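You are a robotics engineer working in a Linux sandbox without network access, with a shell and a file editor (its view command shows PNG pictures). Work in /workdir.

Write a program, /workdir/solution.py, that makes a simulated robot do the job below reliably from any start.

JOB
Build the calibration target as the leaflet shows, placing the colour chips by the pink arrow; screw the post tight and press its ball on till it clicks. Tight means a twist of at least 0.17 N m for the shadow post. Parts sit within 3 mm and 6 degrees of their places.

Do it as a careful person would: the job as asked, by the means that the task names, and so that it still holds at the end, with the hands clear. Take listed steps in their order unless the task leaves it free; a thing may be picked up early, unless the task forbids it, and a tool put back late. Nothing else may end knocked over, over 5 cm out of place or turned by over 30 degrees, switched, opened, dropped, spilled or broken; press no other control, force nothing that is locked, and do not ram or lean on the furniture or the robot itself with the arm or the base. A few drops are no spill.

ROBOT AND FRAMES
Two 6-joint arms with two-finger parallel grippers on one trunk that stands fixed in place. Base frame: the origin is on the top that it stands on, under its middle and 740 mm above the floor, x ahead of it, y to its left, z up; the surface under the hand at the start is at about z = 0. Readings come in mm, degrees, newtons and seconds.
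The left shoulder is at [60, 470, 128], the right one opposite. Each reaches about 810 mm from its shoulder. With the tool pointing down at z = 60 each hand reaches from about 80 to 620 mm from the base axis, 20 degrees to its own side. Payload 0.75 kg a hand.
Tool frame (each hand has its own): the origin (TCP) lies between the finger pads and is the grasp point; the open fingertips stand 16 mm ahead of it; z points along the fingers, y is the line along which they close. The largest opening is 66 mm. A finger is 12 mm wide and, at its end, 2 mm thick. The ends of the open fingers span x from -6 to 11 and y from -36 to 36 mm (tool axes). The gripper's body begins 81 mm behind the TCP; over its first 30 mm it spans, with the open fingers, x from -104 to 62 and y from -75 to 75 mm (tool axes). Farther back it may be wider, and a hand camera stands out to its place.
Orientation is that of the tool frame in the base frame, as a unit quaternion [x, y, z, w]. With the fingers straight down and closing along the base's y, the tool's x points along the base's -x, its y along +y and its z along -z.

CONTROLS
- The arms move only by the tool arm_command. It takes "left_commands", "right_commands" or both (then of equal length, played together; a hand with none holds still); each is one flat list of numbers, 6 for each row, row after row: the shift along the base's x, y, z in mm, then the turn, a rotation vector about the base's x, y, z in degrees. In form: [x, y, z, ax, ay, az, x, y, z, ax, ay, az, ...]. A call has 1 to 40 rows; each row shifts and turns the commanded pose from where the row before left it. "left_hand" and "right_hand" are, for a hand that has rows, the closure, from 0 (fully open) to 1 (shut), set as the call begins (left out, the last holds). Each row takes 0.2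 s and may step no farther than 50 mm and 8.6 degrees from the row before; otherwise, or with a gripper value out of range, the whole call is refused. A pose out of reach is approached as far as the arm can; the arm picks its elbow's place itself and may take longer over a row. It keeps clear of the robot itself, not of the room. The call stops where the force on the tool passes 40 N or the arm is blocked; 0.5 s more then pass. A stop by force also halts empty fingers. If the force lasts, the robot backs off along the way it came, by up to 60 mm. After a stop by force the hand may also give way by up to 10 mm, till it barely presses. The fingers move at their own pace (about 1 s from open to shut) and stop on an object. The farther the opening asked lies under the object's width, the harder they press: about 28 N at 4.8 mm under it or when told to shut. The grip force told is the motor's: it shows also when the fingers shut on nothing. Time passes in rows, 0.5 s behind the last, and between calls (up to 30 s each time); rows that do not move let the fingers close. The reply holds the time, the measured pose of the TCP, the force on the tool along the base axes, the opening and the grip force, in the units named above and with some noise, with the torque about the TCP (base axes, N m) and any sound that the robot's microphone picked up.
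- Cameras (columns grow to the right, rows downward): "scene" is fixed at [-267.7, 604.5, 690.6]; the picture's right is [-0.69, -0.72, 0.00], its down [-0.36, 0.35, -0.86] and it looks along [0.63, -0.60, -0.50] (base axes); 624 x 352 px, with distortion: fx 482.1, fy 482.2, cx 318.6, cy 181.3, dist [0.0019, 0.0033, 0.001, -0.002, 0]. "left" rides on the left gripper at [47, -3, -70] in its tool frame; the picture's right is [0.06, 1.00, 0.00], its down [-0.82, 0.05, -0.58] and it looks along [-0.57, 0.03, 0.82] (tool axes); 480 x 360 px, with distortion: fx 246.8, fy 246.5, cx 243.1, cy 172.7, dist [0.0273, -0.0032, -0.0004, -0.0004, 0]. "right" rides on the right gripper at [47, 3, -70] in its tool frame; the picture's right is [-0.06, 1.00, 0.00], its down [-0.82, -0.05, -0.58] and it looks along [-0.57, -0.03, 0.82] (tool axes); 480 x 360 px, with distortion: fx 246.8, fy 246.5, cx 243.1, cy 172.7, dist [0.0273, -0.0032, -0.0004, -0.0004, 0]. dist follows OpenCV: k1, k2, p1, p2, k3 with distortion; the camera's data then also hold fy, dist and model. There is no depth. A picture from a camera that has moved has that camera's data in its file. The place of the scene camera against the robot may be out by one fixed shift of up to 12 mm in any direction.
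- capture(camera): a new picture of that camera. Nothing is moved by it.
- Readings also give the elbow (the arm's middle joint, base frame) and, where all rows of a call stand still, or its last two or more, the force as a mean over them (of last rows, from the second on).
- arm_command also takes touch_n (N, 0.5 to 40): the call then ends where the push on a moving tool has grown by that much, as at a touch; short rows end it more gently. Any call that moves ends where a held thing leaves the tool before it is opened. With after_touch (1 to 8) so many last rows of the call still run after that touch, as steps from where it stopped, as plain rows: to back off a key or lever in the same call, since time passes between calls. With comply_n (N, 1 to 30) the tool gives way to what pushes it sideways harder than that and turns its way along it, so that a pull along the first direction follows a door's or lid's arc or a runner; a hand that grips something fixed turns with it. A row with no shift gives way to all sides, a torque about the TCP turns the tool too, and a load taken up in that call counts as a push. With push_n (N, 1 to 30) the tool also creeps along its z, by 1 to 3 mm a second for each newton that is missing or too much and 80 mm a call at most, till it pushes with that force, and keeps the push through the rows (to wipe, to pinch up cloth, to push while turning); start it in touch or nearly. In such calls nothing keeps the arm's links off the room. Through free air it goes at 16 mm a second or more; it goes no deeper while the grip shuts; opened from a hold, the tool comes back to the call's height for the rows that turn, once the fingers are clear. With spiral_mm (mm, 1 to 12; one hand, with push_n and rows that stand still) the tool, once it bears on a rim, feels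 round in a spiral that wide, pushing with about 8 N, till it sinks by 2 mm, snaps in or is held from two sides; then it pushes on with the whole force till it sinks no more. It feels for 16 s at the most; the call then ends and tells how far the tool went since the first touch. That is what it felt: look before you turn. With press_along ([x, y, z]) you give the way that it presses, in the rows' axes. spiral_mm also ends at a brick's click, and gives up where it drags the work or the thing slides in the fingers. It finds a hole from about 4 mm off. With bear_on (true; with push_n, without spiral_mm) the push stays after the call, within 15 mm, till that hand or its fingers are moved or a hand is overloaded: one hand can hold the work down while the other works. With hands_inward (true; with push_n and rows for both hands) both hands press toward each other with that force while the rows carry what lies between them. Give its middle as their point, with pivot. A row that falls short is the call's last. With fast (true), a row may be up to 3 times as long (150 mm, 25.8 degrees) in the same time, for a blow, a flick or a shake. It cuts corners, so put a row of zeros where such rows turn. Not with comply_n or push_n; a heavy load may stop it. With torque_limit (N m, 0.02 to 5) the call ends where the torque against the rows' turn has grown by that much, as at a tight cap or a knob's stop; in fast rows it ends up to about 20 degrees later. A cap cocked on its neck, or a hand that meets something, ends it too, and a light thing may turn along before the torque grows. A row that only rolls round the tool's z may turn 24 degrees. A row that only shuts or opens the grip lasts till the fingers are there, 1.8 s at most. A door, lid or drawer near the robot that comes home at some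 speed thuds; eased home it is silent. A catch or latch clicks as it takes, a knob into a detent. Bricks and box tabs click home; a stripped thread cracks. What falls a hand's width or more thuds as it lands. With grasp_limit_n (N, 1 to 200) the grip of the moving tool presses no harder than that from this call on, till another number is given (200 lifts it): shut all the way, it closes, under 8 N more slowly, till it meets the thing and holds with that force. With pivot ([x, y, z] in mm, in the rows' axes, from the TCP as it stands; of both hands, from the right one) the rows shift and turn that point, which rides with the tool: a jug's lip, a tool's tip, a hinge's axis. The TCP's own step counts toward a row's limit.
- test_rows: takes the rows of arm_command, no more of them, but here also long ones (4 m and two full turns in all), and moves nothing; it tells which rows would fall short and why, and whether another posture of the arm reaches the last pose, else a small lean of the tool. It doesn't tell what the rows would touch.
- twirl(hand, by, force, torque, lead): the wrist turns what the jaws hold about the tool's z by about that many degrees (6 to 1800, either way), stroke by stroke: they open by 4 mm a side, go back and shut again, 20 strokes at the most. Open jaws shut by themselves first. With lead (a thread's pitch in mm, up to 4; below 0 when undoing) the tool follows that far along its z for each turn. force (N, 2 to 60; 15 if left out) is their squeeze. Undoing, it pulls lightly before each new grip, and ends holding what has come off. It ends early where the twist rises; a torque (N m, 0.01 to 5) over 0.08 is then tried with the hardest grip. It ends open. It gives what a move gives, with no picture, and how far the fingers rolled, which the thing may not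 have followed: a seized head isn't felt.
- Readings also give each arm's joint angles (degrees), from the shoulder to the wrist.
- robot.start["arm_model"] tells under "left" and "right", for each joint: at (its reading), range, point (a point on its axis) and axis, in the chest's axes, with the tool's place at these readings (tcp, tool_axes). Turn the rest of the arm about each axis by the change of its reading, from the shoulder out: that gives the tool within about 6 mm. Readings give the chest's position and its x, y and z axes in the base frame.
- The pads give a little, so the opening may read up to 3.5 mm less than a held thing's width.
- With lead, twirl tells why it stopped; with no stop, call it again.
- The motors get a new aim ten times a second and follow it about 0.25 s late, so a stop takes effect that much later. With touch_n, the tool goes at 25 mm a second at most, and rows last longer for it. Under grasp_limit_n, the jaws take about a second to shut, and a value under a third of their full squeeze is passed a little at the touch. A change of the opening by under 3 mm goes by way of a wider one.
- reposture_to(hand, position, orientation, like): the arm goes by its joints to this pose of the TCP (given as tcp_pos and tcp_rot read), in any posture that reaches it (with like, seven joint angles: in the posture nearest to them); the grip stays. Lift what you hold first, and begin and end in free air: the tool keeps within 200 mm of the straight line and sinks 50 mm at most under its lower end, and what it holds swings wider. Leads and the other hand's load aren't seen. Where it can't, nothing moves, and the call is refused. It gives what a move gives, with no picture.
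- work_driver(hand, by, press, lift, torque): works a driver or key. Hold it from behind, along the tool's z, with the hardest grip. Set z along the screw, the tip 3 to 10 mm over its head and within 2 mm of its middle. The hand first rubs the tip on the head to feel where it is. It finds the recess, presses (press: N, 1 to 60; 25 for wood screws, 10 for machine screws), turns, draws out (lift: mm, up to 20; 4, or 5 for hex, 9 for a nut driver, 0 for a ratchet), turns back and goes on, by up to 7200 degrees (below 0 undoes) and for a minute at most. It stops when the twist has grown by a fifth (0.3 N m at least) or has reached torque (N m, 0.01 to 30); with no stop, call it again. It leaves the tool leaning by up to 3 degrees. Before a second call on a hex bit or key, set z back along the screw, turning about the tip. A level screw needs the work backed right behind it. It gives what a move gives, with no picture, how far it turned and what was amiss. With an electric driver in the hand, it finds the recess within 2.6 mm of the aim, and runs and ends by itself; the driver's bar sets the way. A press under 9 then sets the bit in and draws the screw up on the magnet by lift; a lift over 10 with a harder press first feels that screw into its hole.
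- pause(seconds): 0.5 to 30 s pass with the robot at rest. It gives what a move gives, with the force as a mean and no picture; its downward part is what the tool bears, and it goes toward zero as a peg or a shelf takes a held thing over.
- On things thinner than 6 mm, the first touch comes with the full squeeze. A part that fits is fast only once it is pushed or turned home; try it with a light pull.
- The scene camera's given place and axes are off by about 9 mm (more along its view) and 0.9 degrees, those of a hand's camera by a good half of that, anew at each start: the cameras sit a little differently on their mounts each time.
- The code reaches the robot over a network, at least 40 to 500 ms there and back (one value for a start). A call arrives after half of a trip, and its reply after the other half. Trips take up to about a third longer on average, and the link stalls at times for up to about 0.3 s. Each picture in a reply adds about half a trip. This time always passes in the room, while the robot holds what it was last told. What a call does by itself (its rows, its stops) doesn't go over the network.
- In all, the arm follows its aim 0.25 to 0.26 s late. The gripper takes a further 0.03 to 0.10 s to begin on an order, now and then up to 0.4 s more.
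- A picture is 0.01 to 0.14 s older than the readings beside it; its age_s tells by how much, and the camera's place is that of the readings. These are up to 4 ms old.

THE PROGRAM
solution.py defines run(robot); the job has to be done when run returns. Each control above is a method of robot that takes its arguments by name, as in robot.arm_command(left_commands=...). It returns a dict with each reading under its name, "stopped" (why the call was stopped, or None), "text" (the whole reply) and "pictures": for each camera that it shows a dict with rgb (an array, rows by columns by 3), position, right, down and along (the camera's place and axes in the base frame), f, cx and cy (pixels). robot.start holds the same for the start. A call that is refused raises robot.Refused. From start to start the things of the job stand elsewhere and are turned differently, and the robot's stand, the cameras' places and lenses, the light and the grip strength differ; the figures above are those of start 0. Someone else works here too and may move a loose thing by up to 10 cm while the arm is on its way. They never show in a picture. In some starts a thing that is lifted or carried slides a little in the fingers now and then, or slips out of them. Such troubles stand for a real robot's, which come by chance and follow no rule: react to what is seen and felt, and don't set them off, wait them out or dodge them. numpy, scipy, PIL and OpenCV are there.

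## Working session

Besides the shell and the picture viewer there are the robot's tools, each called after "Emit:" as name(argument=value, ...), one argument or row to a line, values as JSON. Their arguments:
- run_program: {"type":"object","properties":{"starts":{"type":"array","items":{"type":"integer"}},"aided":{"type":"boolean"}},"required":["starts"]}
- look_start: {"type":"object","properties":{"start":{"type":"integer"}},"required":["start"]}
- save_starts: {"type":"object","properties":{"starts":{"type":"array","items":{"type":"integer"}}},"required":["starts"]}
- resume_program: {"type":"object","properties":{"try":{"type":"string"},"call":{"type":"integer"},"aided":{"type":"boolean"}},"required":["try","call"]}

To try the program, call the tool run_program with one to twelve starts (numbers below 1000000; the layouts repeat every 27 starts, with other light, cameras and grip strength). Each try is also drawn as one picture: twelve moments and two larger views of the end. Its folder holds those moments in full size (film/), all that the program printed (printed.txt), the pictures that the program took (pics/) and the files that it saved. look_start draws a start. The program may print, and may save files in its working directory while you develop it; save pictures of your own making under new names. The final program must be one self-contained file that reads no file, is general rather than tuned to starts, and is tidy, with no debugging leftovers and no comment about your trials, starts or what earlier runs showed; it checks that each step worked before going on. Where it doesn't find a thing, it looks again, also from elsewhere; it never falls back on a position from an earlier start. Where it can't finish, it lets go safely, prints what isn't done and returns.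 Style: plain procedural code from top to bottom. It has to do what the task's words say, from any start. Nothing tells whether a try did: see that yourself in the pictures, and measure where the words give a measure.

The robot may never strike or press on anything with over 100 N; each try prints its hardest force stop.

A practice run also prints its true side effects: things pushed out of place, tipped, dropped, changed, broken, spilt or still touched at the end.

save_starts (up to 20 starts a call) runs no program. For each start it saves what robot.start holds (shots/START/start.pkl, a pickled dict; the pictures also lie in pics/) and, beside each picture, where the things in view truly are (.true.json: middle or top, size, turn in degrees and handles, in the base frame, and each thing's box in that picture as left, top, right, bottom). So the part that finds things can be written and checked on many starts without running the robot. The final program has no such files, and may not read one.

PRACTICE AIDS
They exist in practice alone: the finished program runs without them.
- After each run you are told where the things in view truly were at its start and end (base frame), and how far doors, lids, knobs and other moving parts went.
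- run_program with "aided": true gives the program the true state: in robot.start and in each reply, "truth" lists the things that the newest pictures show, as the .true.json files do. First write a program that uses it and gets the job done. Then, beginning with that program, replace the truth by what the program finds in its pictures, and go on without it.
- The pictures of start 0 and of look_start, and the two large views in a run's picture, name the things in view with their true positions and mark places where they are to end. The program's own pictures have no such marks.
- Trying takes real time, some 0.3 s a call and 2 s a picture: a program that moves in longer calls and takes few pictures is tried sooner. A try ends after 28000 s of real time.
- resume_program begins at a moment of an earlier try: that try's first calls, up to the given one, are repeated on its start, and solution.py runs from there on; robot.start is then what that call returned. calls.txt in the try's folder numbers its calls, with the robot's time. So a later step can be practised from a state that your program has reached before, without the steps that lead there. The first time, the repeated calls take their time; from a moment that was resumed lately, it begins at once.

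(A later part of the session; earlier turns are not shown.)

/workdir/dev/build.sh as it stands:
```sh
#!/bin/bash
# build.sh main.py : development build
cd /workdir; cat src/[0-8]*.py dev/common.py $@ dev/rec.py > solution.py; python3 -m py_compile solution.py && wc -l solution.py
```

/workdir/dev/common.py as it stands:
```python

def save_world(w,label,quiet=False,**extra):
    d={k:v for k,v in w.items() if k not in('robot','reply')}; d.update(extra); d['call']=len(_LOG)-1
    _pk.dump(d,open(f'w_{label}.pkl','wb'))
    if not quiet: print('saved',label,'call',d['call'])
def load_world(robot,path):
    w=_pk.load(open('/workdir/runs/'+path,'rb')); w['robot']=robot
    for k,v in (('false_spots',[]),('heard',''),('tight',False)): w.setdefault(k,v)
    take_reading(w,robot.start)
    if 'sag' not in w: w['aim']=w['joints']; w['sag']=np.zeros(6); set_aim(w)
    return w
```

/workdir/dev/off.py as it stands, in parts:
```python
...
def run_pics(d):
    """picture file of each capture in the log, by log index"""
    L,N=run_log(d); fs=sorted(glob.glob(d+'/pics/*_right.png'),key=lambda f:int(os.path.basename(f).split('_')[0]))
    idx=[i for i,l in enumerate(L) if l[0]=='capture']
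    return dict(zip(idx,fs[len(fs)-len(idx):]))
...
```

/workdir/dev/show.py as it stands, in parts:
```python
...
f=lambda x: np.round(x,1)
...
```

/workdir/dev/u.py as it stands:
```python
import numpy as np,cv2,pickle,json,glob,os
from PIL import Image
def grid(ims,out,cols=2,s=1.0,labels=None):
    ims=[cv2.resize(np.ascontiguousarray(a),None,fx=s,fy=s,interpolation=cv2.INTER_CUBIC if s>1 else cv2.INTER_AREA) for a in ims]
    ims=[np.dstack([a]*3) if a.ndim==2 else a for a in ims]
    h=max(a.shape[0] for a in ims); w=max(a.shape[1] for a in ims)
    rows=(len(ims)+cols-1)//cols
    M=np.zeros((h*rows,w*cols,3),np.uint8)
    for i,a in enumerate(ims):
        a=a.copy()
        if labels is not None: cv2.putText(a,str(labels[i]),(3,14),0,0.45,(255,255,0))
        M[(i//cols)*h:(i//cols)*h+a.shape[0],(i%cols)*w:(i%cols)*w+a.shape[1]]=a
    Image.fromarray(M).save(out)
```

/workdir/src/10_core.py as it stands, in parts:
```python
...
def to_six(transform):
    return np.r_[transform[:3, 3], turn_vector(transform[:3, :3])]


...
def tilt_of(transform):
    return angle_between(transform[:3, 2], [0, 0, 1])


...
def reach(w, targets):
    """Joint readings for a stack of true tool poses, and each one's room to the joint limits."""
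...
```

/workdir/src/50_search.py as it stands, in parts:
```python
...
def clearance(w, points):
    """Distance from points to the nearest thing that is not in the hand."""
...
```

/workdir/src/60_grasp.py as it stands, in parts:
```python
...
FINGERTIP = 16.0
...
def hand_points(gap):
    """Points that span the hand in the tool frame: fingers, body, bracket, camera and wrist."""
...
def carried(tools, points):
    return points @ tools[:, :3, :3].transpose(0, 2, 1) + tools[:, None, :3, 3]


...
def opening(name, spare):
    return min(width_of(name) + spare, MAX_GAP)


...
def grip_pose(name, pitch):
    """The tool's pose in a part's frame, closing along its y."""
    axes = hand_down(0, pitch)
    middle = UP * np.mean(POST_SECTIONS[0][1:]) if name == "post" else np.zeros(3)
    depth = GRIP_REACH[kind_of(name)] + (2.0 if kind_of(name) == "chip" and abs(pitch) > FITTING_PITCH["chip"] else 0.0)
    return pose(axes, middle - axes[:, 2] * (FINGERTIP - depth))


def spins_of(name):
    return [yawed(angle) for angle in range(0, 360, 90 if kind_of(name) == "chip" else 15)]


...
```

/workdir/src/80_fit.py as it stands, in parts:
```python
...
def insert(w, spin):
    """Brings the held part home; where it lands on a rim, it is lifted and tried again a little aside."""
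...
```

```bash
cd /workdir; cat dev/show.py dev/q.py dev/off.py dev/ed.py dev/v1.py dev/tab.py; cd dev; python3 show.py 027 | tail -40; ls ../runs | tail -5; ls ../runs/027*
```

```text
"""show.py run [kinds]: the notes of a run"""
from off import *
d=glob.glob('/workdir/runs/'+sys.argv[1]+'*')[0]; L,N=run_log(d); kinds=sys.argv[2:]
f=lambda x: np.round(x,1)
for i,k,n in N:
    if kinds and k not in kinds and n.get('name','').split(' ')[0] not in kinds: continue
    s=n.get('name','')[:6]
    if k in('locate','look_for'): print(i,k,s,round(n['share'],2),None if n['place'] is None else (f(n['place'][:3,3]),round(tilt_of(n['place'])),f(n['place'][:3,3]-n['known'][:3,3])))
    elif k=='pregrasp': print(i,k,s,round(n['share'],2),round(float(n['here']),2),None if n['place'] is None else (f(n['place'][:3,3]-n['planned'][:3,3]),round(tilt_of(n['place']))),'pitch',n['pitch'],'gap',n['gap'])
    elif k=='grip': print(i,k,s,round(n['share'],2),f(difference(n['grip'],n['before'])),'|',round(n['better'],2),f(difference(n['slid'],n['before'])),'at',f(n['grip'][:3,3]))
    elif k=='plate': print(i,k,round(n['share'],2),round(n['count']),f(to_six(inv(n['before'])@n['plate'])))
    elif k=='rest': print(i,k,s,f(n['rest'][:3,3]),round(tilt_of(n['rest'])),f(difference(n['at'],n['rest'])))
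    else: print(i,k,s,{a:(np.round(b,2) if not isinstance(b,(str,type(None))) else b) for a,b in n.items() if a!='name'})
"""q.py run a b: the calls of a run"""
from off import *
d=glob.glob('/workdir/runs/'+sys.argv[1]+'*')[0]; L,N=run_log(d)
for i in range(int(sys.argv[2]),min(int(sys.argv[3])+1,len(L))):
    n,kw,o=L[i]
    if n=='capture': print(i,n); continue
    rows=np.reshape(kw.get('right_commands',[]),(-1,6))
    print(i,n,len(rows),rows.sum(0).round(1),{k:v for k,v in kw.items() if k!='right_commands'},'t',o['t'],o['right_tcp_pos'],'F',o['right_force'],'T',o['right_ft_torque'],'gap',o['right_finger_gap'],'q',np.array(o['right_joint angles'])[JOINTS],o.get('stopped') or '')
    if len(sys.argv)>4: print(o['text'])
import sys,glob,json,pickle,os,re
sys.path.insert(0,'/workdir/dev')
from u import grid as montage
from PIL import Image
for _f in sorted(glob.glob('/workdir/src/[0-8]*.py')): exec(compile(open(_f).read(),_f,'exec'))
np.set_printoptions(precision=2,suppress=True,linewidth=200,legacy='1.25')
def note(*a,**k): pass
def load_pic(f):
    p=json.load(open(f[:-4]+'.json')); p['rgb']=np.array(Image.open(f).convert('RGB')); return p
class Fake:
    def __init__(s,start): s.start=start; s.pic=None
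    def capture(s,camera): return {'pictures':{'right':s.pic}}
def truth_of(s):
    T={}
    for f in glob.glob(f'/workdir/shots/{s%27}/pics/*.true.json'):
        for t in json.load(open(f))['things']: T[t['name']]=t
    return T
def world006(d):
    s=int(d.split('start')[-1]); start=pickle.load(open(f'/workdir/shots/{s}/start.pkl','rb'))
    r=Fake(start); w=new_world(r); views=[]
    for f in sorted(glob.glob(d+'/pics/*_right.png'))[1:]:
        r.pic=load_pic(f)
        tool=reported_camera(r.pic)@inv(w['nominal_mount']); w['joints']=reach(dict(w,offsets=np.zeros(6),level=np.eye(4)),tool[None])[0][0]
        v=look(w); v['rgb']=r.pic['rgb']; v['name']=os.path.basename(f)[:3]; views.append(v)
    w['finger_mount']=w['mount']=mount_from_fingers(w,views[:6])
    find_plate(w,[locate_view(w,v) for v in views[:6]])
    S=[]
    for v in views[6:14]:
        place,_=plate_in_view(locate_view(w,v),w['plate'])
        if place is not None:
            S.append((v['joints'],inv(v['camera'])@nearest_sixth(place,w['plate']))); solve_calibration(w,S)
    views=[locate_view(w,v) for v in views]
    w['plate']=turn_to_arrow(views[6:14],w['plate'])
    px=[project(v,apply(w['plate'],32*circle(12))) for v in views[6:14]]
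    w['white']=np.median(np.vstack([sample(v['colour'],a[is_free(v['free'],a)]) for v,a in zip(views[6:14],px)]),axis=0)
    T=truth_of(s); c=np.array(T['target plate']['centre'],float)
    return w,views,T
def draw(view,place,outline,img=None,s=4,half=40,centre=None):
    rows=outline(apply(inv(place),view['camera'][:3,3])); px=project(view,apply(place,rows[:,:3]))
    c=np.round(project(view,place[:3,3] if centre is None else centre)).astype(int)
    im=np.pad(view['rgb'] if img is None else img,((200,200),(200,200),(0,0)))
    c=np.clip(c,-100,[560,440])
    crop=cv2.resize(im[c[1]-half+200:c[1]+half+200,c[0]-half+200:c[0]+half+200],None,fx=s,fy=s,interpolation=cv2.INTER_CUBIC)
    for p,ok in zip(px,is_free(view['free'],px)):
        q=((p-c+half+0.5)*s-0.5); cv2.circle(crop,(int(round(q[0])),int(round(q[1]))),1,(255,0,0) if ok else (0,0,255),-1)
    return crop

TN={'black ring':'black target ring','grey ring':'grey target ring','white ring':'white target ring','post':'shadow post','ball':'post ball',**{n:n.replace(' chip',' colour chip') for n in CHIP_POCKETS}}

def run_log(d): return pickle.load(open(d+'/log.pkl','rb'))
def run_pics(d):
    """picture file of each capture in the log, by log index"""
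    L,N=run_log(d); fs=sorted(glob.glob(d+'/pics/*_right.png'),key=lambda f:int(os.path.basename(f).split('_')[0]))
    idx=[i for i,l in enumerate(L) if l[0]=='capture']
    return dict(zip(idx,fs[len(fs)-len(idx):]))
def view_of(w,f,joints,gap):
    w=dict(w,robot=Fake(None),joints=joints,gap=gap); w['robot'].pic=load_pic(f)
    v=look(w); v['rgb']=w['robot'].pic['rgb']; v['name']=os.path.basename(f).split('_')[0]; return v
def sub(p,old,new,count=1):
    p='/workdir/src/'+p; s=open(p).read(); assert old in s,(p,old); open(p,'w').write(s.replace(old,new,count))
def between(p,a,b,new):
    p='/workdir/src/'+p; s=open(p).read(); i=s.index(a); j=s.index(b,i) if b else len(s); open(p,'w').write(s[:i]+new+s[j:])
import sys; sys.path.insert(0,'dev')
from u import *
d=sys.argv[1]; fs=sorted(glob.glob(d+'/pics/*_right.png'))
a,b=int(sys.argv[2]),int(sys.argv[3]); fs=fs[a:b]
grid([np.array(Image.open(f).convert('RGB')) for f in fs],'dev/a.png',int(sys.argv[4]) if len(sys.argv)>4 else 4,float(sys.argv[5]) if len(sys.argv)>5 else 1.0,[os.path.basename(f)[:3] for f in fs])
import json,glob,pickle,numpy as np
names=['target kit board','target plate','black target ring','grey target ring','white target ring','shadow post','post ball']+[c+' colour chip' for c in 'red orange yellow green blue purple'.split()]+['laundry basket']
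alln=set()
for s in range(30):
    T={}
    for f in glob.glob(f'shots/{s}/pics/*.true.json'):
        for t in json.load(open(f))['things']: T[t['name']]=t; alln.add(t['name'])
    row=[]
    for n in names:
        if n in T:
            t=T[n]; c=t['centre']; row.append(f"{n.split()[0][:3] if n[:6]!='target' else n.split()[1][:3]}({c[0]:.0f},{c[1]:.0f},{c[2]:.0f}"+(f" y{t['yaw']:.0f}" if n[:6]=='target' else '')+(f" T{t['tilt']}" if t['tilt'] else '')+")")
        else: row.append(n[:3]+'-')
    print(s,' '.join(row))
print(alln)
for s in range(30):
    d=pickle.load(open(f'shots/{s}/start.pkl','rb'))
    print(s,d['left_tcp_pos'],d['right_tcp_pos'],d['right_tcp_rot'],d['arm_model']['right']['point'][1], np.round(d['pictures']['scene']['position']), d['pictures']['right']['f'],d['pictures']['right']['cx'],d['pictures']['right']['cy'])
24 verify post {'share': 0.68, 'error': array([ 0.49, -0.03,  2.5 , -0.05,  0.38,  0.  ])}
29 plate 0.81 52 [-0.1  0.3 -0.3 -0.   0.1 -0. ]
30 knob  {'off': array([ 0.01,  0.2 , -0.88])}
35 plate 0.79 50 [ 0.2 -0.  -0.1 -0.1  0.1 -0.1]
37 knob  {'off': array([ 0.39, -0.16,  1.19])}
42 plate 0.86 56 [ 0.2 -0.   0.2 -0.   0.1  0.1]
43 knob  {'off': array([ 0.12,  0.36, -0.37])}
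48 plate 0.81 50 [-0.   0.2 -0.2 -0.1  0.  -0.1]
49 knob  {'off': array([ 0.16, -0.24, -1.01])}
67 plate 0.82 52 [-0.3 -0.1  0.1 -0.1 -0.1  0.2]
72 knob  {'off': array([ 0.28, -0.44, -0.73])}
93 wring  {'friction': 0.05, 'twists': array([ 0.19,  0.2 ,  0.18,  0.13,  0.15,  0.13,  0.16,  0.13,  0.09, -0.13, -0.04,  0.07,  0.11,  0.16,  0.16,  0.18,  0.29,  0.27,  0.3 ,  0.39]), 'reached': 0.31, 'off': array([0.63, 0.59, 0.09])}
96 plate 0.92 67 [ 0.2 -0.3  0.2  0.  -0.  -0.1]
96 verify post {'share': 0.68, 'error': array([ 0.2 , -0.28, -0.25,  0.34,  0.15,  0.  ])}
102 locate ball 0.81 (array([ 211.2, -399.4,   19.2]), 0, array([ 0.1, -0.1, -1. ]))
102 hole  {'darkness': 0.0, 'tilt': 40.0, 'hole': array([-0.  ,  0.64, -0.77])}
104 pregrasp ball 0.77 0.87 (array([-0. ,  0.1, -0.2]), 0) pitch 0.0 gap 38.0
110 descended ball {'miss': array([ 1.09,  0.43, -1.14])}
111 closed ball {'gap': 20.1}
114 grip ball 0.89 [-0.4  0.1 -0.  -0.   0.   0. ] | 0.78 [-1.3  0.3  1.3 -0.  -0.  -0. ] at [-1.3  0.1 11.3]
114 plate 0.93 68 [-0.   0.  -0.2  0.  -0.   0. ]
117 grip ball 0.94 [ 0.   0.  -0.1 -0.  -0.  -0. ] | 0.49 [-1.7 -0.2  2.5 -0.  -0.  -0. ] at [-1.3  0.2 11.2]
117 plate 0.92 66 [-0.1  0.   0.   0.  -0.  -0. ]
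117 line_up ball {'miss': array([-0.03,  0.59]), 'height': 9.62}
118 sunk ball {'to': 3.7, 'at': array([-0.36,  0.03,  4.36]), 'force': array([-0.5,  0.9,  2.7])}
119 sunk ball {'to': 1.36, 'at': array([-0.02, -0.05,  1.97]), 'force': array([-0.8,  1.2,  2.5])}
120 sunk ball {'to': -2.03, 'at': array([-0.18, -0.49, -0.24]), 'force': array([-1.7,  0.2,  5.8])}
121 sunk ball {'to': -2.24, 'at': array([-0.23, -0.57, -0.24]), 'force': array([-2.1,  1. ,  7.4])}
124 plate 0.97 78 [-0.  -0.2  0.1 -0.  -0.   0. ]
124 verify ball {'share': 0.93, 'error': array([ 0.21, -0.36, -0.24, -0.  , -0.  ,  0.  ])}
130 plate 0.92 81 [ 0.2 -0.1 -0.1  0.1  0.1 -0.1]
130 verify yellow {'share': 0.57, 'error': array([ 0.08,  0.96, -0.33,  0.19, -0.24, -0.17])}
130 verify orange {'share': 0.65, 'error': array([-0.07, -0.05,  0.06, -0.02,  0.99, -0.37])}
130 verify red ch {'share': 0.72, 'error': array([-0.48,  0.37, -0.08,  0.82, -0.05, -0.34])}
130 verify purple {'share': 0.56, 'error': array([-1.11, -0.22,  0.23, -1.05, -0.58, -0.47])}
130 verify blue c {'share': 0.54, 'error': array([ 0.07, -0.31,  0.02, -0.64,  0.2 , -0.  ])}
130 verify green  {'share': 0.61, 'error': array([ 0.22, -0.57, -0.3 , -1.89, -0.74, -0.14])}
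130 verify white  {'share': 0.88, 'error': array([-0.85,  1.23, -0.06, -0.29, -0.12,  0.  ])}
130 verify post {'share': 0.54, 'error': array([ 0.13, -0.06, -0.12, -0.64,  0.83, -0.  ])}
130 verify ball {'share': 0.92, 'error': array([-0.26, -0.27, -0.08, -0.  , -0.  , -0.  ])}
023_start25
024_start25
025_start25
026_start25
027_start25
calls.txt
film
film.png
log.pkl
pics
printed.txt
solution.py
```

```bash
cd /workdir; dev/build.sh
```

```text
1755 solution.py
```

Emit:
run_program(
  starts=[20,0],
)

```text
start 20: the program ran to its end; ended at 696 s after 362 calls; force stops 0; side effects: none; picture: runs/028_start20/film.png
truly, at the start (base frame, mm): target plate middle [309.0, -217.0, 30.0], turned -88.0 degrees; black target ring middle [322.0, -402.0, 17.0], turned -175.0 degrees; grey target ring middle [245.0, -469.0, 17.0], turned -57.0 degrees; white target ring middle [402.0, -495.0, 17.0], turned 26.0 degrees; red colour chip middle [430.0, 13.0, 19.0], turned -82.0 degrees; orange colour chip middle [350.0, 13.0, 19.0], turned -104.0 degrees; yellow colour chip middle [308.0, 36.0, 19.0], turned -179.0 degrees; green colour chip middle [388.0, -3.0, 19.0], turned 179.0 degrees; blue colour chip middle [350.0, -47.0, 19.0], turned -96.0 degrees; purple colour chip middle [178.0, -13.0, 9.0], turned -129.0 degrees; shadow post middle [461.0, -328.0, 42.0], turned -42.0 degrees; post ball middle [469.0, -430.0, 20.0], turned 58.0 degrees; blue t-shirt middle [508.0, 408.0, 39.0], its own corners (two of the hem, then the upper outer ends) [[569.0, 433.0, 5.0], [518.0, 386.0, 5.0], [401.0, 419.0, 5.0], [484.0, 448.0, 5.0]], the middle of its top edge [492.0, 428.0, 82.0], 17% lying open; laundry basket middle [490.0, 287.0, 38.0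], turned -180.0 degrees; orange t-shirt middle [480.0, 189.0, 39.0], its own corners (two of the hem, then the upper outer ends) [[475.0, 108.0, 6.0], [457.0, 184.0, 5.0], [578.0, 205.0, 5.0], [407.0, 128.0, 7.0]], the middle of its top edge [533.0, 281.0, 6.0], 17% lying open; target kit board middle [360.0, -232.0, 8.0], turned -90.0 degrees
truly, at the end (base frame, mm): target plate middle [309.0, -217.0, 30.0], turned -88.0 degrees; black target ring middle [309.0, -217.0, 32.0], turned -144.0 degrees; grey target ring middle [309.0, -218.0, 33.0], turned -10.0 degrees; white target ring middle [309.0, -218.0, 33.0], turned 73.0 degrees; red colour chip middle [369.0, -215.0, 35.0], turned -178.0 degrees; orange colour chip middle [281.0, -270.0, 35.0], turned -119.0 degrees; yellow colour chip middle [277.0, -166.0, 35.0], turned 123.0 degrees; green colour chip middle [341.0, -268.0, 35.0], turned -58.0 degrees; blue colour chip middle [337.0, -164.0, 35.0], turned -118.0 degrees; purple colour chip middle [249.0, -220.0, 35.0], turned -88.0 degrees; shadow post middle [309.0, -217.0, 70.0], turned 98.0 degrees; post ball middle [309.0, -217.0, 105.0], turned 61.0 degrees; target kit board middle [360.0, -232.0, 8.0], turned -90.0 degrees; blue t-shirt middle [508.0, 408.0, 39.0], its own corners (two of the hem, then the upper outer ends) [[569.0, 433.0, 5.0], [518.0, 386.0, 5.0], [401.0, 419.0, 5.0], [484.0, 448.0, 5.0]], the middle of its top edge [492.0, 428.0, 82.0], 17% lying open; laundry basket middle [490.0, 287.0, 38.0], turned -180.0 degrees; leaflet middle [630.0, -188.0, 133.0], turned -90.0 degrees
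   [stopped] 303 arm_command stopped in row 3 (right hand): the torque grew by the amount asked; the commanded pose is now the measured one
   [text] 350 heard: snap
The calibration target is built.
cpu 40.2 calls 362

start 0: the program ran to its end; ended at 189 s after 103 calls; force stops 0; side effects: none; picture: runs/028_start0/film.png
truly, at the start (base frame, mm): target plate middle [297.0, -223.0, 30.0], turned 165.0 degrees; black target ring middle [504.0, -250.0, 17.0], turned -76.0 degrees; grey target ring middle [508.0, -447.0, 17.0], turned 27.0 degrees; white target ring middle [331.0, -518.0, 15.0], turned -75.0 degrees; red colour chip middle [497.0, 12.0, 19.0], turned 124.0 degrees; orange colour chip middle [360.0, 12.0, 19.0], turned -104.0 degrees; yellow colour chip middle [288.0, 87.0, 9.0], turned -3.0 degrees; green colour chip middle [506.0, -52.0, 19.0], turned -122.0 degrees; blue colour chip middle [311.0, -35.0, 19.0], turned 51.0 degrees; purple colour chip middle [230.0, -29.0, 19.0], turned -130.0 degrees; shadow post middle [449.0, -279.0, 42.0], turned -164.0 degrees; post ball middle [411.0, -497.0, 20.0], turned -66.0 degrees; blue t-shirt middle [508.0, 408.0, 39.0], its own corners (two of the hem, then the upper outer ends) [[569.0, 434.0, 5.0], [518.0, 386.0, 5.0], [401.0, 419.0, 5.0], [484.0, 448.0, 5.0]], the middle of its top edge [492.0, 429.0, 82.0], 17% lying open; laundry basket middle [490.0, 288.0, 38.0], turned -180.0 degrees; target kit board middle [360.0, -232.0, 8.0], turned -90.0 degrees; orange t-shirt middle [480.0, 189.0, 39.0], its own corners (two of the hem, then the upper outer ends) [[475.0, 108.0, 6.0], [457.0, 184.0, 5.0], [578.0, 206.0, 5.0], [407.0, 128.0, 7.0]], the middle of its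 top edge [533.0, 281.0, 6.0], 17% lying open
truly, at the end (base frame, mm): target plate middle [297.0, -223.0, 30.0], turned 165.0 degrees; black target ring middle [298.0, -223.0, 33.0], turned 148.0 degrees; grey target ring middle [508.0, -447.0, 17.0], turned 27.0 degrees; white target ring middle [331.0, -518.0, 15.0], turned -75.0 degrees; red colour chip middle [497.0, 12.0, 19.0], turned 124.0 degrees; orange colour chip middle [360.0, 12.0, 19.0], turned -104.0 degrees; yellow colour chip middle [288.0, 87.0, 9.0], turned -3.0 degrees; green colour chip middle [506.0, -52.0, 19.0], turned -122.0 degrees; blue colour chip middle [311.0, -35.0, 19.0], turned 51.0 degrees; purple colour chip middle [230.0, -29.0, 19.0], turned -130.0 degrees; shadow post middle [449.0, -279.0, 42.0], turned -164.0 degrees; post ball middle [411.0, -497.0, 20.0], turned -66.0 degrees; blue t-shirt middle [508.0, 408.0, 39.0], its own corners (two of the hem, then the upper outer ends) [[569.0, 434.0, 5.0], [518.0, 386.0, 5.0], [401.0, 419.0, 5.0], [484.0, 448.0, 5.0]], the middle of its top edge [492.0, 429.0, 82.0], 17% lying open; target kit board middle [360.0, -232.0, 8.0], turned -90.0 degrees; laundry basket middle [490.0, 288.0, 38.0], turned -180.0 degrees; leaflet middle [630.0, -188.0, 133.0], turned -90.0 degrees
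Trying again: there is no way to grasp the grey ring
   at 55
Trying again: there is no way to grasp the grey ring
   at 59
Trying again: there is no way to grasp the grey ring
   at 63
Trying again: there is no way to grasp the grey ring
   at 67
Trying again: there is no way to grasp the grey ring
   at 71
Trying again: there is no way to grasp the grey ring
   at 75
Trying again: there is no way to grasp the grey ring
   at 79
Trying again: there is no way to grasp the grey ring
   at 83
Trying again: there is no way to grasp the grey ring
   at 87
Trying again: there is no way to grasp the grey ring
   at 91
Trying again: there is no way to grasp the grey ring
   at 95
Trying again: there is no way to grasp the grey ring
   at 99
Not done: the grey ring is not fitted, the white ring is not fitted, the yellow chip is not fitted, the orange chip is not fitted, the red chip is not fitted, the purple chip is not fitted, the blue chip is not fitted, the green chip is not fitted, the post is not fitted, the ball is not fitted, the post is not tight
cpu 43.5 calls 103
```

```bash
cd /workdir; cd dev; python3 show.py 028_start0 | head -50
```

```text
Traceback (most recent call last):
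  File "/workdir/dev/show.py", line 13, in <module>
    else: print(i,k,s,{a:(np.round(b,2) if not isinstance(b,(str,type(None))) else b) for a,b in n.items() if a!='name'})
                          ~~~~~~~~^^^^^
    return _wrapfunc(a, 'round', decimals=decimals, out=out)
    return _wrapit(obj, method, *args, **kwds)
    result = getattr(arr, method)(*args, **kwds)
TypeError: unsupported operand type(s) for *: 'dict' and 'float'
```

View /workdir/runs/028_start20/film.png

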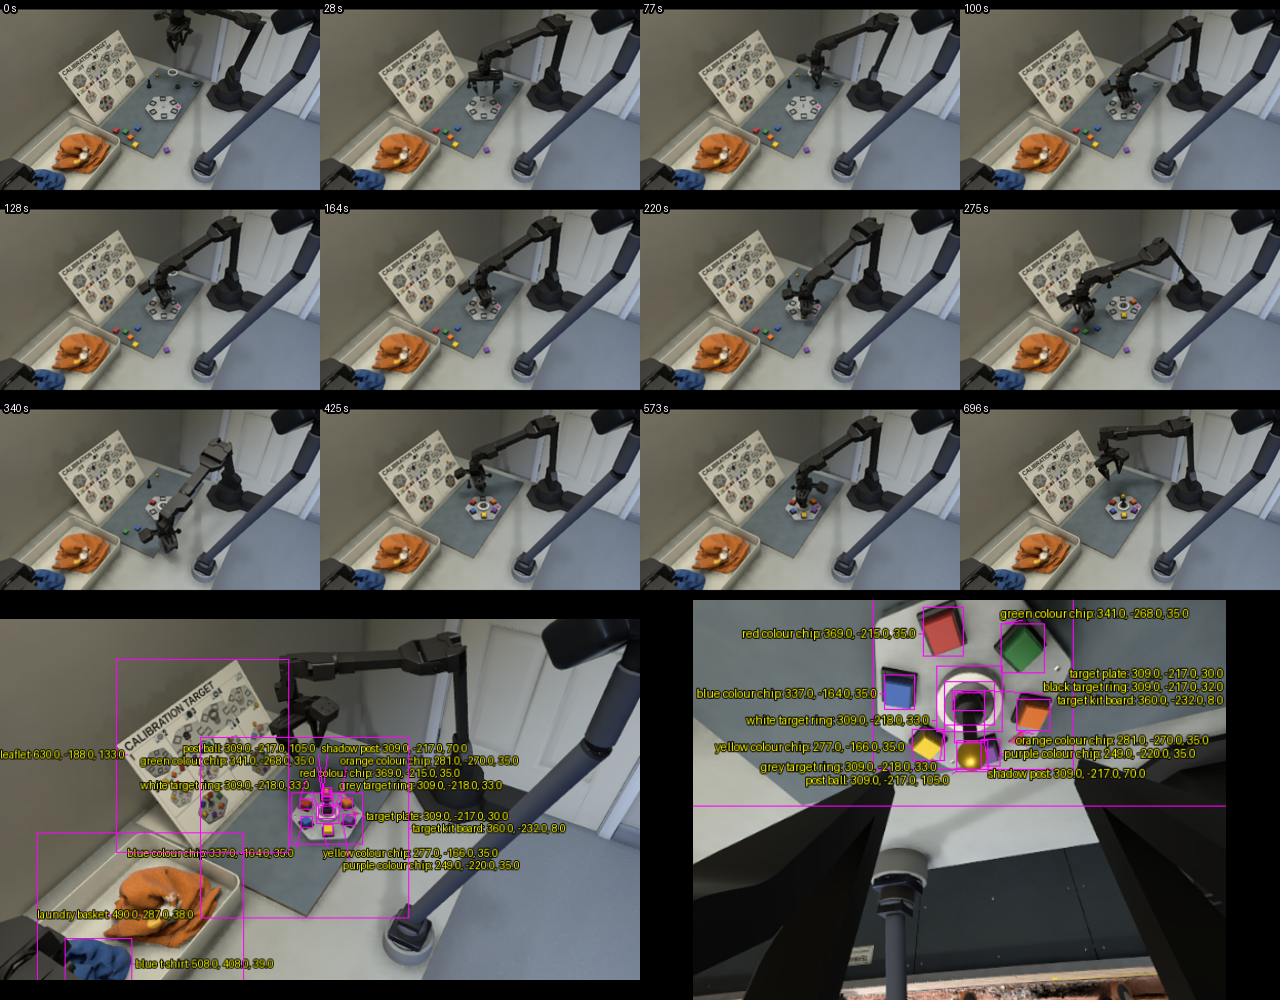

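```bash
cd /workdir; ls -l --time-style=full-iso runs/028*/printed.txt runs/028*/pics/000* runs/028*/w_*; cd dev; python3 - <<'E'
s=open('show.py').read()
s=s.replace("    else: print(i,k,s,{","    elif k=='stock': print(i,k,'plate',f(to_six(n['plate'])),'board',f(to_six(n['board'])),{a[:6]:(np.round(b[:3,3]).astype(int).tolist(),round(tilt_of(b))) for a,b in n['parts'].items()})\n    else: print(i,k,s,{")
open('show.py','w').write(s)
E
python3 show.py 028_start0 | head -30
```

```text
-rw-r--r-- 1 agent agent    273 1970-01-01 00:00:00.000000000 +0000 runs/028_start0/pics/000_left.json
-rw-r--r-- 1 agent agent 216641 1970-01-01 00:00:00.000000000 +0000 runs/028_start0/pics/000_left.png
-rw-r--r-- 1 agent agent    276 1970-01-01 00:00:00.000000000 +0000 runs/028_start0/pics/000_right.json
-rw-r--r-- 1 agent agent 205688 1970-01-01 00:00:00.000000000 +0000 runs/028_start0/pics/000_right.png
-rw-r--r-- 1 agent agent    271 1970-01-01 00:00:00.000000000 +0000 runs/028_start0/pics/000_scene.json
-rw-r--r-- 1 agent agent 275938 1970-01-01 00:00:00.000000000 +0000 runs/028_start0/pics/000_scene.png
-rw-r--r-- 1 agent agent   1082 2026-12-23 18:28:02.297022662 +0000 runs/028_start0/printed.txt
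-rw-r--r-- 1 agent agent   4487 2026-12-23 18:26:18.832929469 +0000 runs/028_start0/w_black.pkl
-rw-r--r-- 1 agent agent   4487 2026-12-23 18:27:59.459097892 +0000 runs/028_start0/w_grey.pkl
-rw-r--r-- 1 agent agent   4317 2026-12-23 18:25:01.084611819 +0000 runs/028_start0/w_ready.pkl
-rw-r--r-- 1 agent agent    272 1970-01-01 00:00:00.000000000 +0000 runs/028_start20/pics/000_left.json
-rw-r--r-- 1 agent agent 273202 1970-01-01 00:00:00.000000000 +0000 runs/028_start20/pics/000_left.png
-rw-r--r-- 1 agent agent    276 1970-01-01 00:00:00.000000000 +0000 runs/028_start20/pics/000_right.json
-rw-r--r-- 1 agent agent 230711 1970-01-01 00:00:00.000000000 +0000 runs/028_start20/pics/000_right.png
-rw-r--r-- 1 agent agent    272 1970-01-01 00:00:00.000000000 +0000 runs/028_start20/pics/000_scene.json
-rw-r--r-- 1 agent agent 333149 1970-01-01 00:00:00.000000000 +0000 runs/028_start20/pics/000_scene.png
-rw-r--r-- 1 agent agent    218 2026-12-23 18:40:17.796102934 +0000 runs/028_start20/printed.txt
-rw-r--r-- 1 agent agent   4513 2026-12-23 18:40:00.643408333 +0000 runs/028_start20/w_ball.pkl
-rw-r--r-- 1 agent agent   4487 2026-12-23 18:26:00.648066781 +0000 runs/028_start20/w_black.pkl
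-rw-r--r-- 1 agent agent   4502 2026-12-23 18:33:10.770924399 +0000 runs/028_start20/w_blue.pkl
-rw-r--r-- 1 agent agent   4504 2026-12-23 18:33:54.260510125 +0000 runs/028_start20/w_green.pkl
-rw-r--r-- 1 agent agent   4490 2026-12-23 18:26:57.134764444 +0000 runs/028_start20/w_grey.pkl
-rw-r--r-- 1 agent agent   4496 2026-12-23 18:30:28.052887354 +0000 runs/028_start20/w_orange.pkl
-rw-r--r-- 1 agent agent   4507 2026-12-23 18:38:57.460289311 +0000 runs/028_start20/w_post.pkl
-rw-r--r-- 1 agent agent   4500 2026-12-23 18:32:38.268726112 +0000 runs/028_start20/w_purple.pkl
-rw-r--r-- 1 agent agent   4317 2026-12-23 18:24:55.967141198 +0000 runs/028_start20/w_ready.pkl
-rw-r--r-- 1 agent agent   4498 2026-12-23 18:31:51.470525809 +0000 runs/028_start20/w_red.pkl
-rw-r--r-- 1 agent agent   4492 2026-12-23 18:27:54.731747651 +0000 runs/028_start20/w_white.pkl
-rw-r--r-- 1 agent agent   4494 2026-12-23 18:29:15.750054679 +0000 runs/028_start20/w_yellow.pkl
33 stock plate [ 303.7 -226.7   26.    -0.    -0.   104. ] board [ 366.5 -237.2   10.    -0.    -0.    -0.7] {'orange': ([369, 7, 18], 0), 'red ch': ([507, 5, 18], 0), 'purple': ([239, -32, 18], 0), 'ball': ([415, -503, 20], 0), 'green ': ([515, -58, 18], 0), 'blue c': ([320, -39, 17], 0), 'yellow': ([298, 82, 8], 0), 'white ': ([335, -522, 14], 17), 'grey r': ([513, -454, 15], 0), 'post': ([455, -284, 41], 0), 'black ': ([510, -256, 16], 0)}
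35 locate black  0.72 (array([ 509.9, -255.7,   15.4]), 0, array([-0.4,  0.8, -0.2]))
35 verify black  {'share': 0.0, 'error': array([ 0.,  0.,  0.,  0., -0., -0.])}
37 pregrasp black  0.71 0.74 (array([ 0.1, -0.2,  0. ]), 0) pitch -7.5 gap 43.8
40 descended black  {'miss': array([-0.5 , -0.86, -0.93])}
41 closed black  {'gap': 26.7}
44 grip black  0.76 [0.2 0.1 0.2 0.  0.4 0. ] | 0.6 [-2.3  0.2  3.3 -0.  -9.1 -0. ] at [ 0.9  0.1 12.6]
44 plate 0.81 135 [ 0.4 -0.1 -0.2  0.1  0.  -0. ]
47 grip black  0.81 [-0.  -0.   0.   0.1  0.   0. ] | 0.82 [ 0.  -0.  -0.1  0.2  0.2  0. ] at [ 0.8  0.1 12.6]
47 plate 0.78 117 [-0.   0.3  0.1 -0.  -0.  -0.1]
47 line_up black  {'miss': array([-0.31, -0.29]), 'height': 25.7}
48 sunk black  {'to': 20.7, 'at': array([-0.12, -0.76, 21.12]), 'force': array([-0.1,  1.2,  1. ])}
49 sunk black  {'to': 9.7, 'at': array([-0.32, -0.79,  9.32]), 'force': array([0.9, 0.5, 2.1])}
50 sunk black  {'to': -1.3, 'at': array([-0.1 , -0.74, -0.59]), 'force': array([0.1, 1. , 5.7])}
53 plate 0.81 143 [ 0.2 -0.4  0.3  0.  -0.   0. ]
53 verify black  {'share': 0.74, 'error': array([-0.27, -0.27,  0.12, -0.23, -0.09, -0.  ])}
55 locate grey r 0.76 (array([ 512.6, -452.7,   15.3]), 0, array([-0.1,  1.1, -0.2]))
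55 verify grey r {'share': 0.0, 'error': array([-0.,  0.,  0., -0.,  0.,  0.])}
55 mishap  {'text': 'there is no way to grasp the grey ring'}
59 locate grey r 0.77 (array([ 512.7, -452.7,   15.1]), 0, array([ 0.1, -0. , -0.2]))
59 verify grey r {'share': 0.0, 'error': array([-0.,  0.,  0., -0.,  0.,  0.])}
59 mishap  {'text': 'there is no way to grasp the grey ring'}
63 locate grey r 0.76 (array([ 512.8, -452.4,   15.1]), 0, array([ 0.1,  0.3, -0. ]))
63 verify grey r {'share': 0.0, 'error': array([-0.,  0.,  0., -0.,  0.,  0.])}
63 mishap  {'text': 'there is no way to grasp the grey ring'}
67 locate grey r 0.75 (array([ 512.8, -452.5,   15.1]), 0, array([-0. , -0.1, -0. ]))
67 verify grey r {'share': 0.0, 'error': array([-0.,  0.,  0., -0.,  0.,  0.])}
67 mishap  {'text': 'there is no way to grasp the grey ring'}
71 locate grey r 0.76 (array([ 512.8, -452.6,   15.2]), 0, array([ 0. , -0.1,  0.1]))
71 verify grey r {'share': 0.0, 'error': array([-0.,  0.,  0., -0.,  0.,  0.])}
```

```bash
cd /workdir; python3 - <<'E'
import sys; sys.path.insert(0,'dev')
from off import *
d='runs/028_start0'; P=run_pics(d)
ks=[k for k in P if k in (35,37,55,59,63,67)]
montage([np.array(Image.open(P[k]).convert('RGB')) for k in ks],'dev/a.png',3,1.0,[str(k) for k in ks])
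w=pickle.load(open(d+'/w_grey.pkl','rb'))
name='grey ring'
print(w['parts'][name])
for pitch in (0,-7.5,-15,7.5,15,-30,30):
    tools=np.array([w['parts'][name]@s@grip_pose(name,pitch) for s in spins_of(name)])
    pts=hand_points(opening(name,8)); margin=np.clip((FINGERTIP-pts[:,2])/8,0,6)
    cl=clearance(w,carried(tools,pts))-margin
    print(pitch,'room',reach(w,tools)[1].round()); print('   clear',cl.min(1).round(1))
E
```

```text
[[   1.     -0.      0.    512.56]
 [   0.      1.      0.   -452.34]
 [  -0.     -0.      1.     15.08]
 [   0.      0.      0.      1.  ]]
0 room [44. 44. 44. 44. 44. 44. 44. 44. 44. 44. 29. 14. -1.  6. 21. 36. 44. 44. 44. 44. 44. 44. 44. 44.]
   clear [-39.4 -43.1 -38.6 -26.8 -18.9 -18.2 -15.5 -19.1 -18.7 -13.8 -16.6 -17.3 -14.2 -17.5 -16.3 -14.5 -18.9 -18.9 -15.5 -18.3 -18.7 -28.  -39.4 -43.1]
-7.5 room [39. 39. 39. 40. 41. 42. 43. 44. 45. 43. 34. 16. -1.  9. 26. 43. 45. 45. 43. 42. 41. 40. 39. 39.]
   clear [-62.5 -65.7 -59.7 -45.  -26.4 -23.  -16.4 -15.8 -13.4  -7.   -5.3  -5.2  -1.8  -5.3  -5.1  -7.8 -13.8 -15.8 -17.1 -23.6 -26.5 -46.8 -60.7 -65.8]
-15 room [33. 33. 34. 36. 37. 40. 42. 44. 43. 37. 33. 21. -0. 12. 32. 36. 41. 45. 43. 40. 38. 36. 35. 34.]
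   clear [-84.3 -87.  -79.7 -62.9 -37.8 -28.6 -18.3 -13.   -8.7  -3.    0.2   0.2   0.2   0.2   0.2  -3.3  -9.3 -13.2 -19.2 -29.4 -40.6 -65.  -80.9 -87.2]
7.5 room [40. 40. 41. 43. 45. 45. 43. 42. 41. 39. 25. 12. -2.  5. 19. 32. 41. 42. 43. 44. 45. 44. 42. 40.]
   clear [-18.6 -22.4 -20.5 -12.9 -12.7 -15.4 -17.3 -23.6 -26.5 -23.8 -27.6 -29.  -26.1 -29.1 -27.2 -24.3 -26.4 -23.  -16.5 -15.3 -12.2 -13.9 -20.9 -22.3]
15 room [29. 29. 32. 36. 41. 45. 43. 40. 38. 36. 23. 11. -2.  4. 17. 29. 37. 40. 42. 44. 43. 37. 33. 30.]
   clear [ -0.6  -5.   -4.4  -1.9  -8.4 -12.9 -19.5 -29.4 -34.6 -34.  -38.  -40.1 -37.4 -40.1 -37.5 -34.3 -34.4 -28.6 -18.6 -12.7  -7.7  -1.5  -4.6  -4.7]
-30 room [18. 19. 23. 26. 30. 34. 38. 43. 40. 30. 20. 11.  4.  8. 17. 27. 37. 42. 39. 35. 31. 27. 24. 20.]
   clear [-124.  -125.6 -115.4  -95.8  -66.9  -40.7  -25.1   -9.6   -4.1   -1.9   -0.9   -0.9   -0.9   -0.9   -0.9   -2.2   -4.3  -11.1  -26.9  -42.   -70.1  -98.1 -116.8 -125.9]
30 room [ 5.  8. 17. 27. 37. 42. 39. 35. 31. 27. 22. 10. -2.  4. 16. 26. 30. 34. 38. 43. 40. 30. 20. 11.]
   clear [ -2.4  -2.4  -2.4  -2.4  -3.8 -11.2 -26.9 -42.  -51.3 -54.1 -56.5 -60.5 -58.5 -60.4 -55.9 -54.2 -50.7 -40.7 -25.1  -9.7  -3.6  -2.4  -2.4  -2.4]
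```

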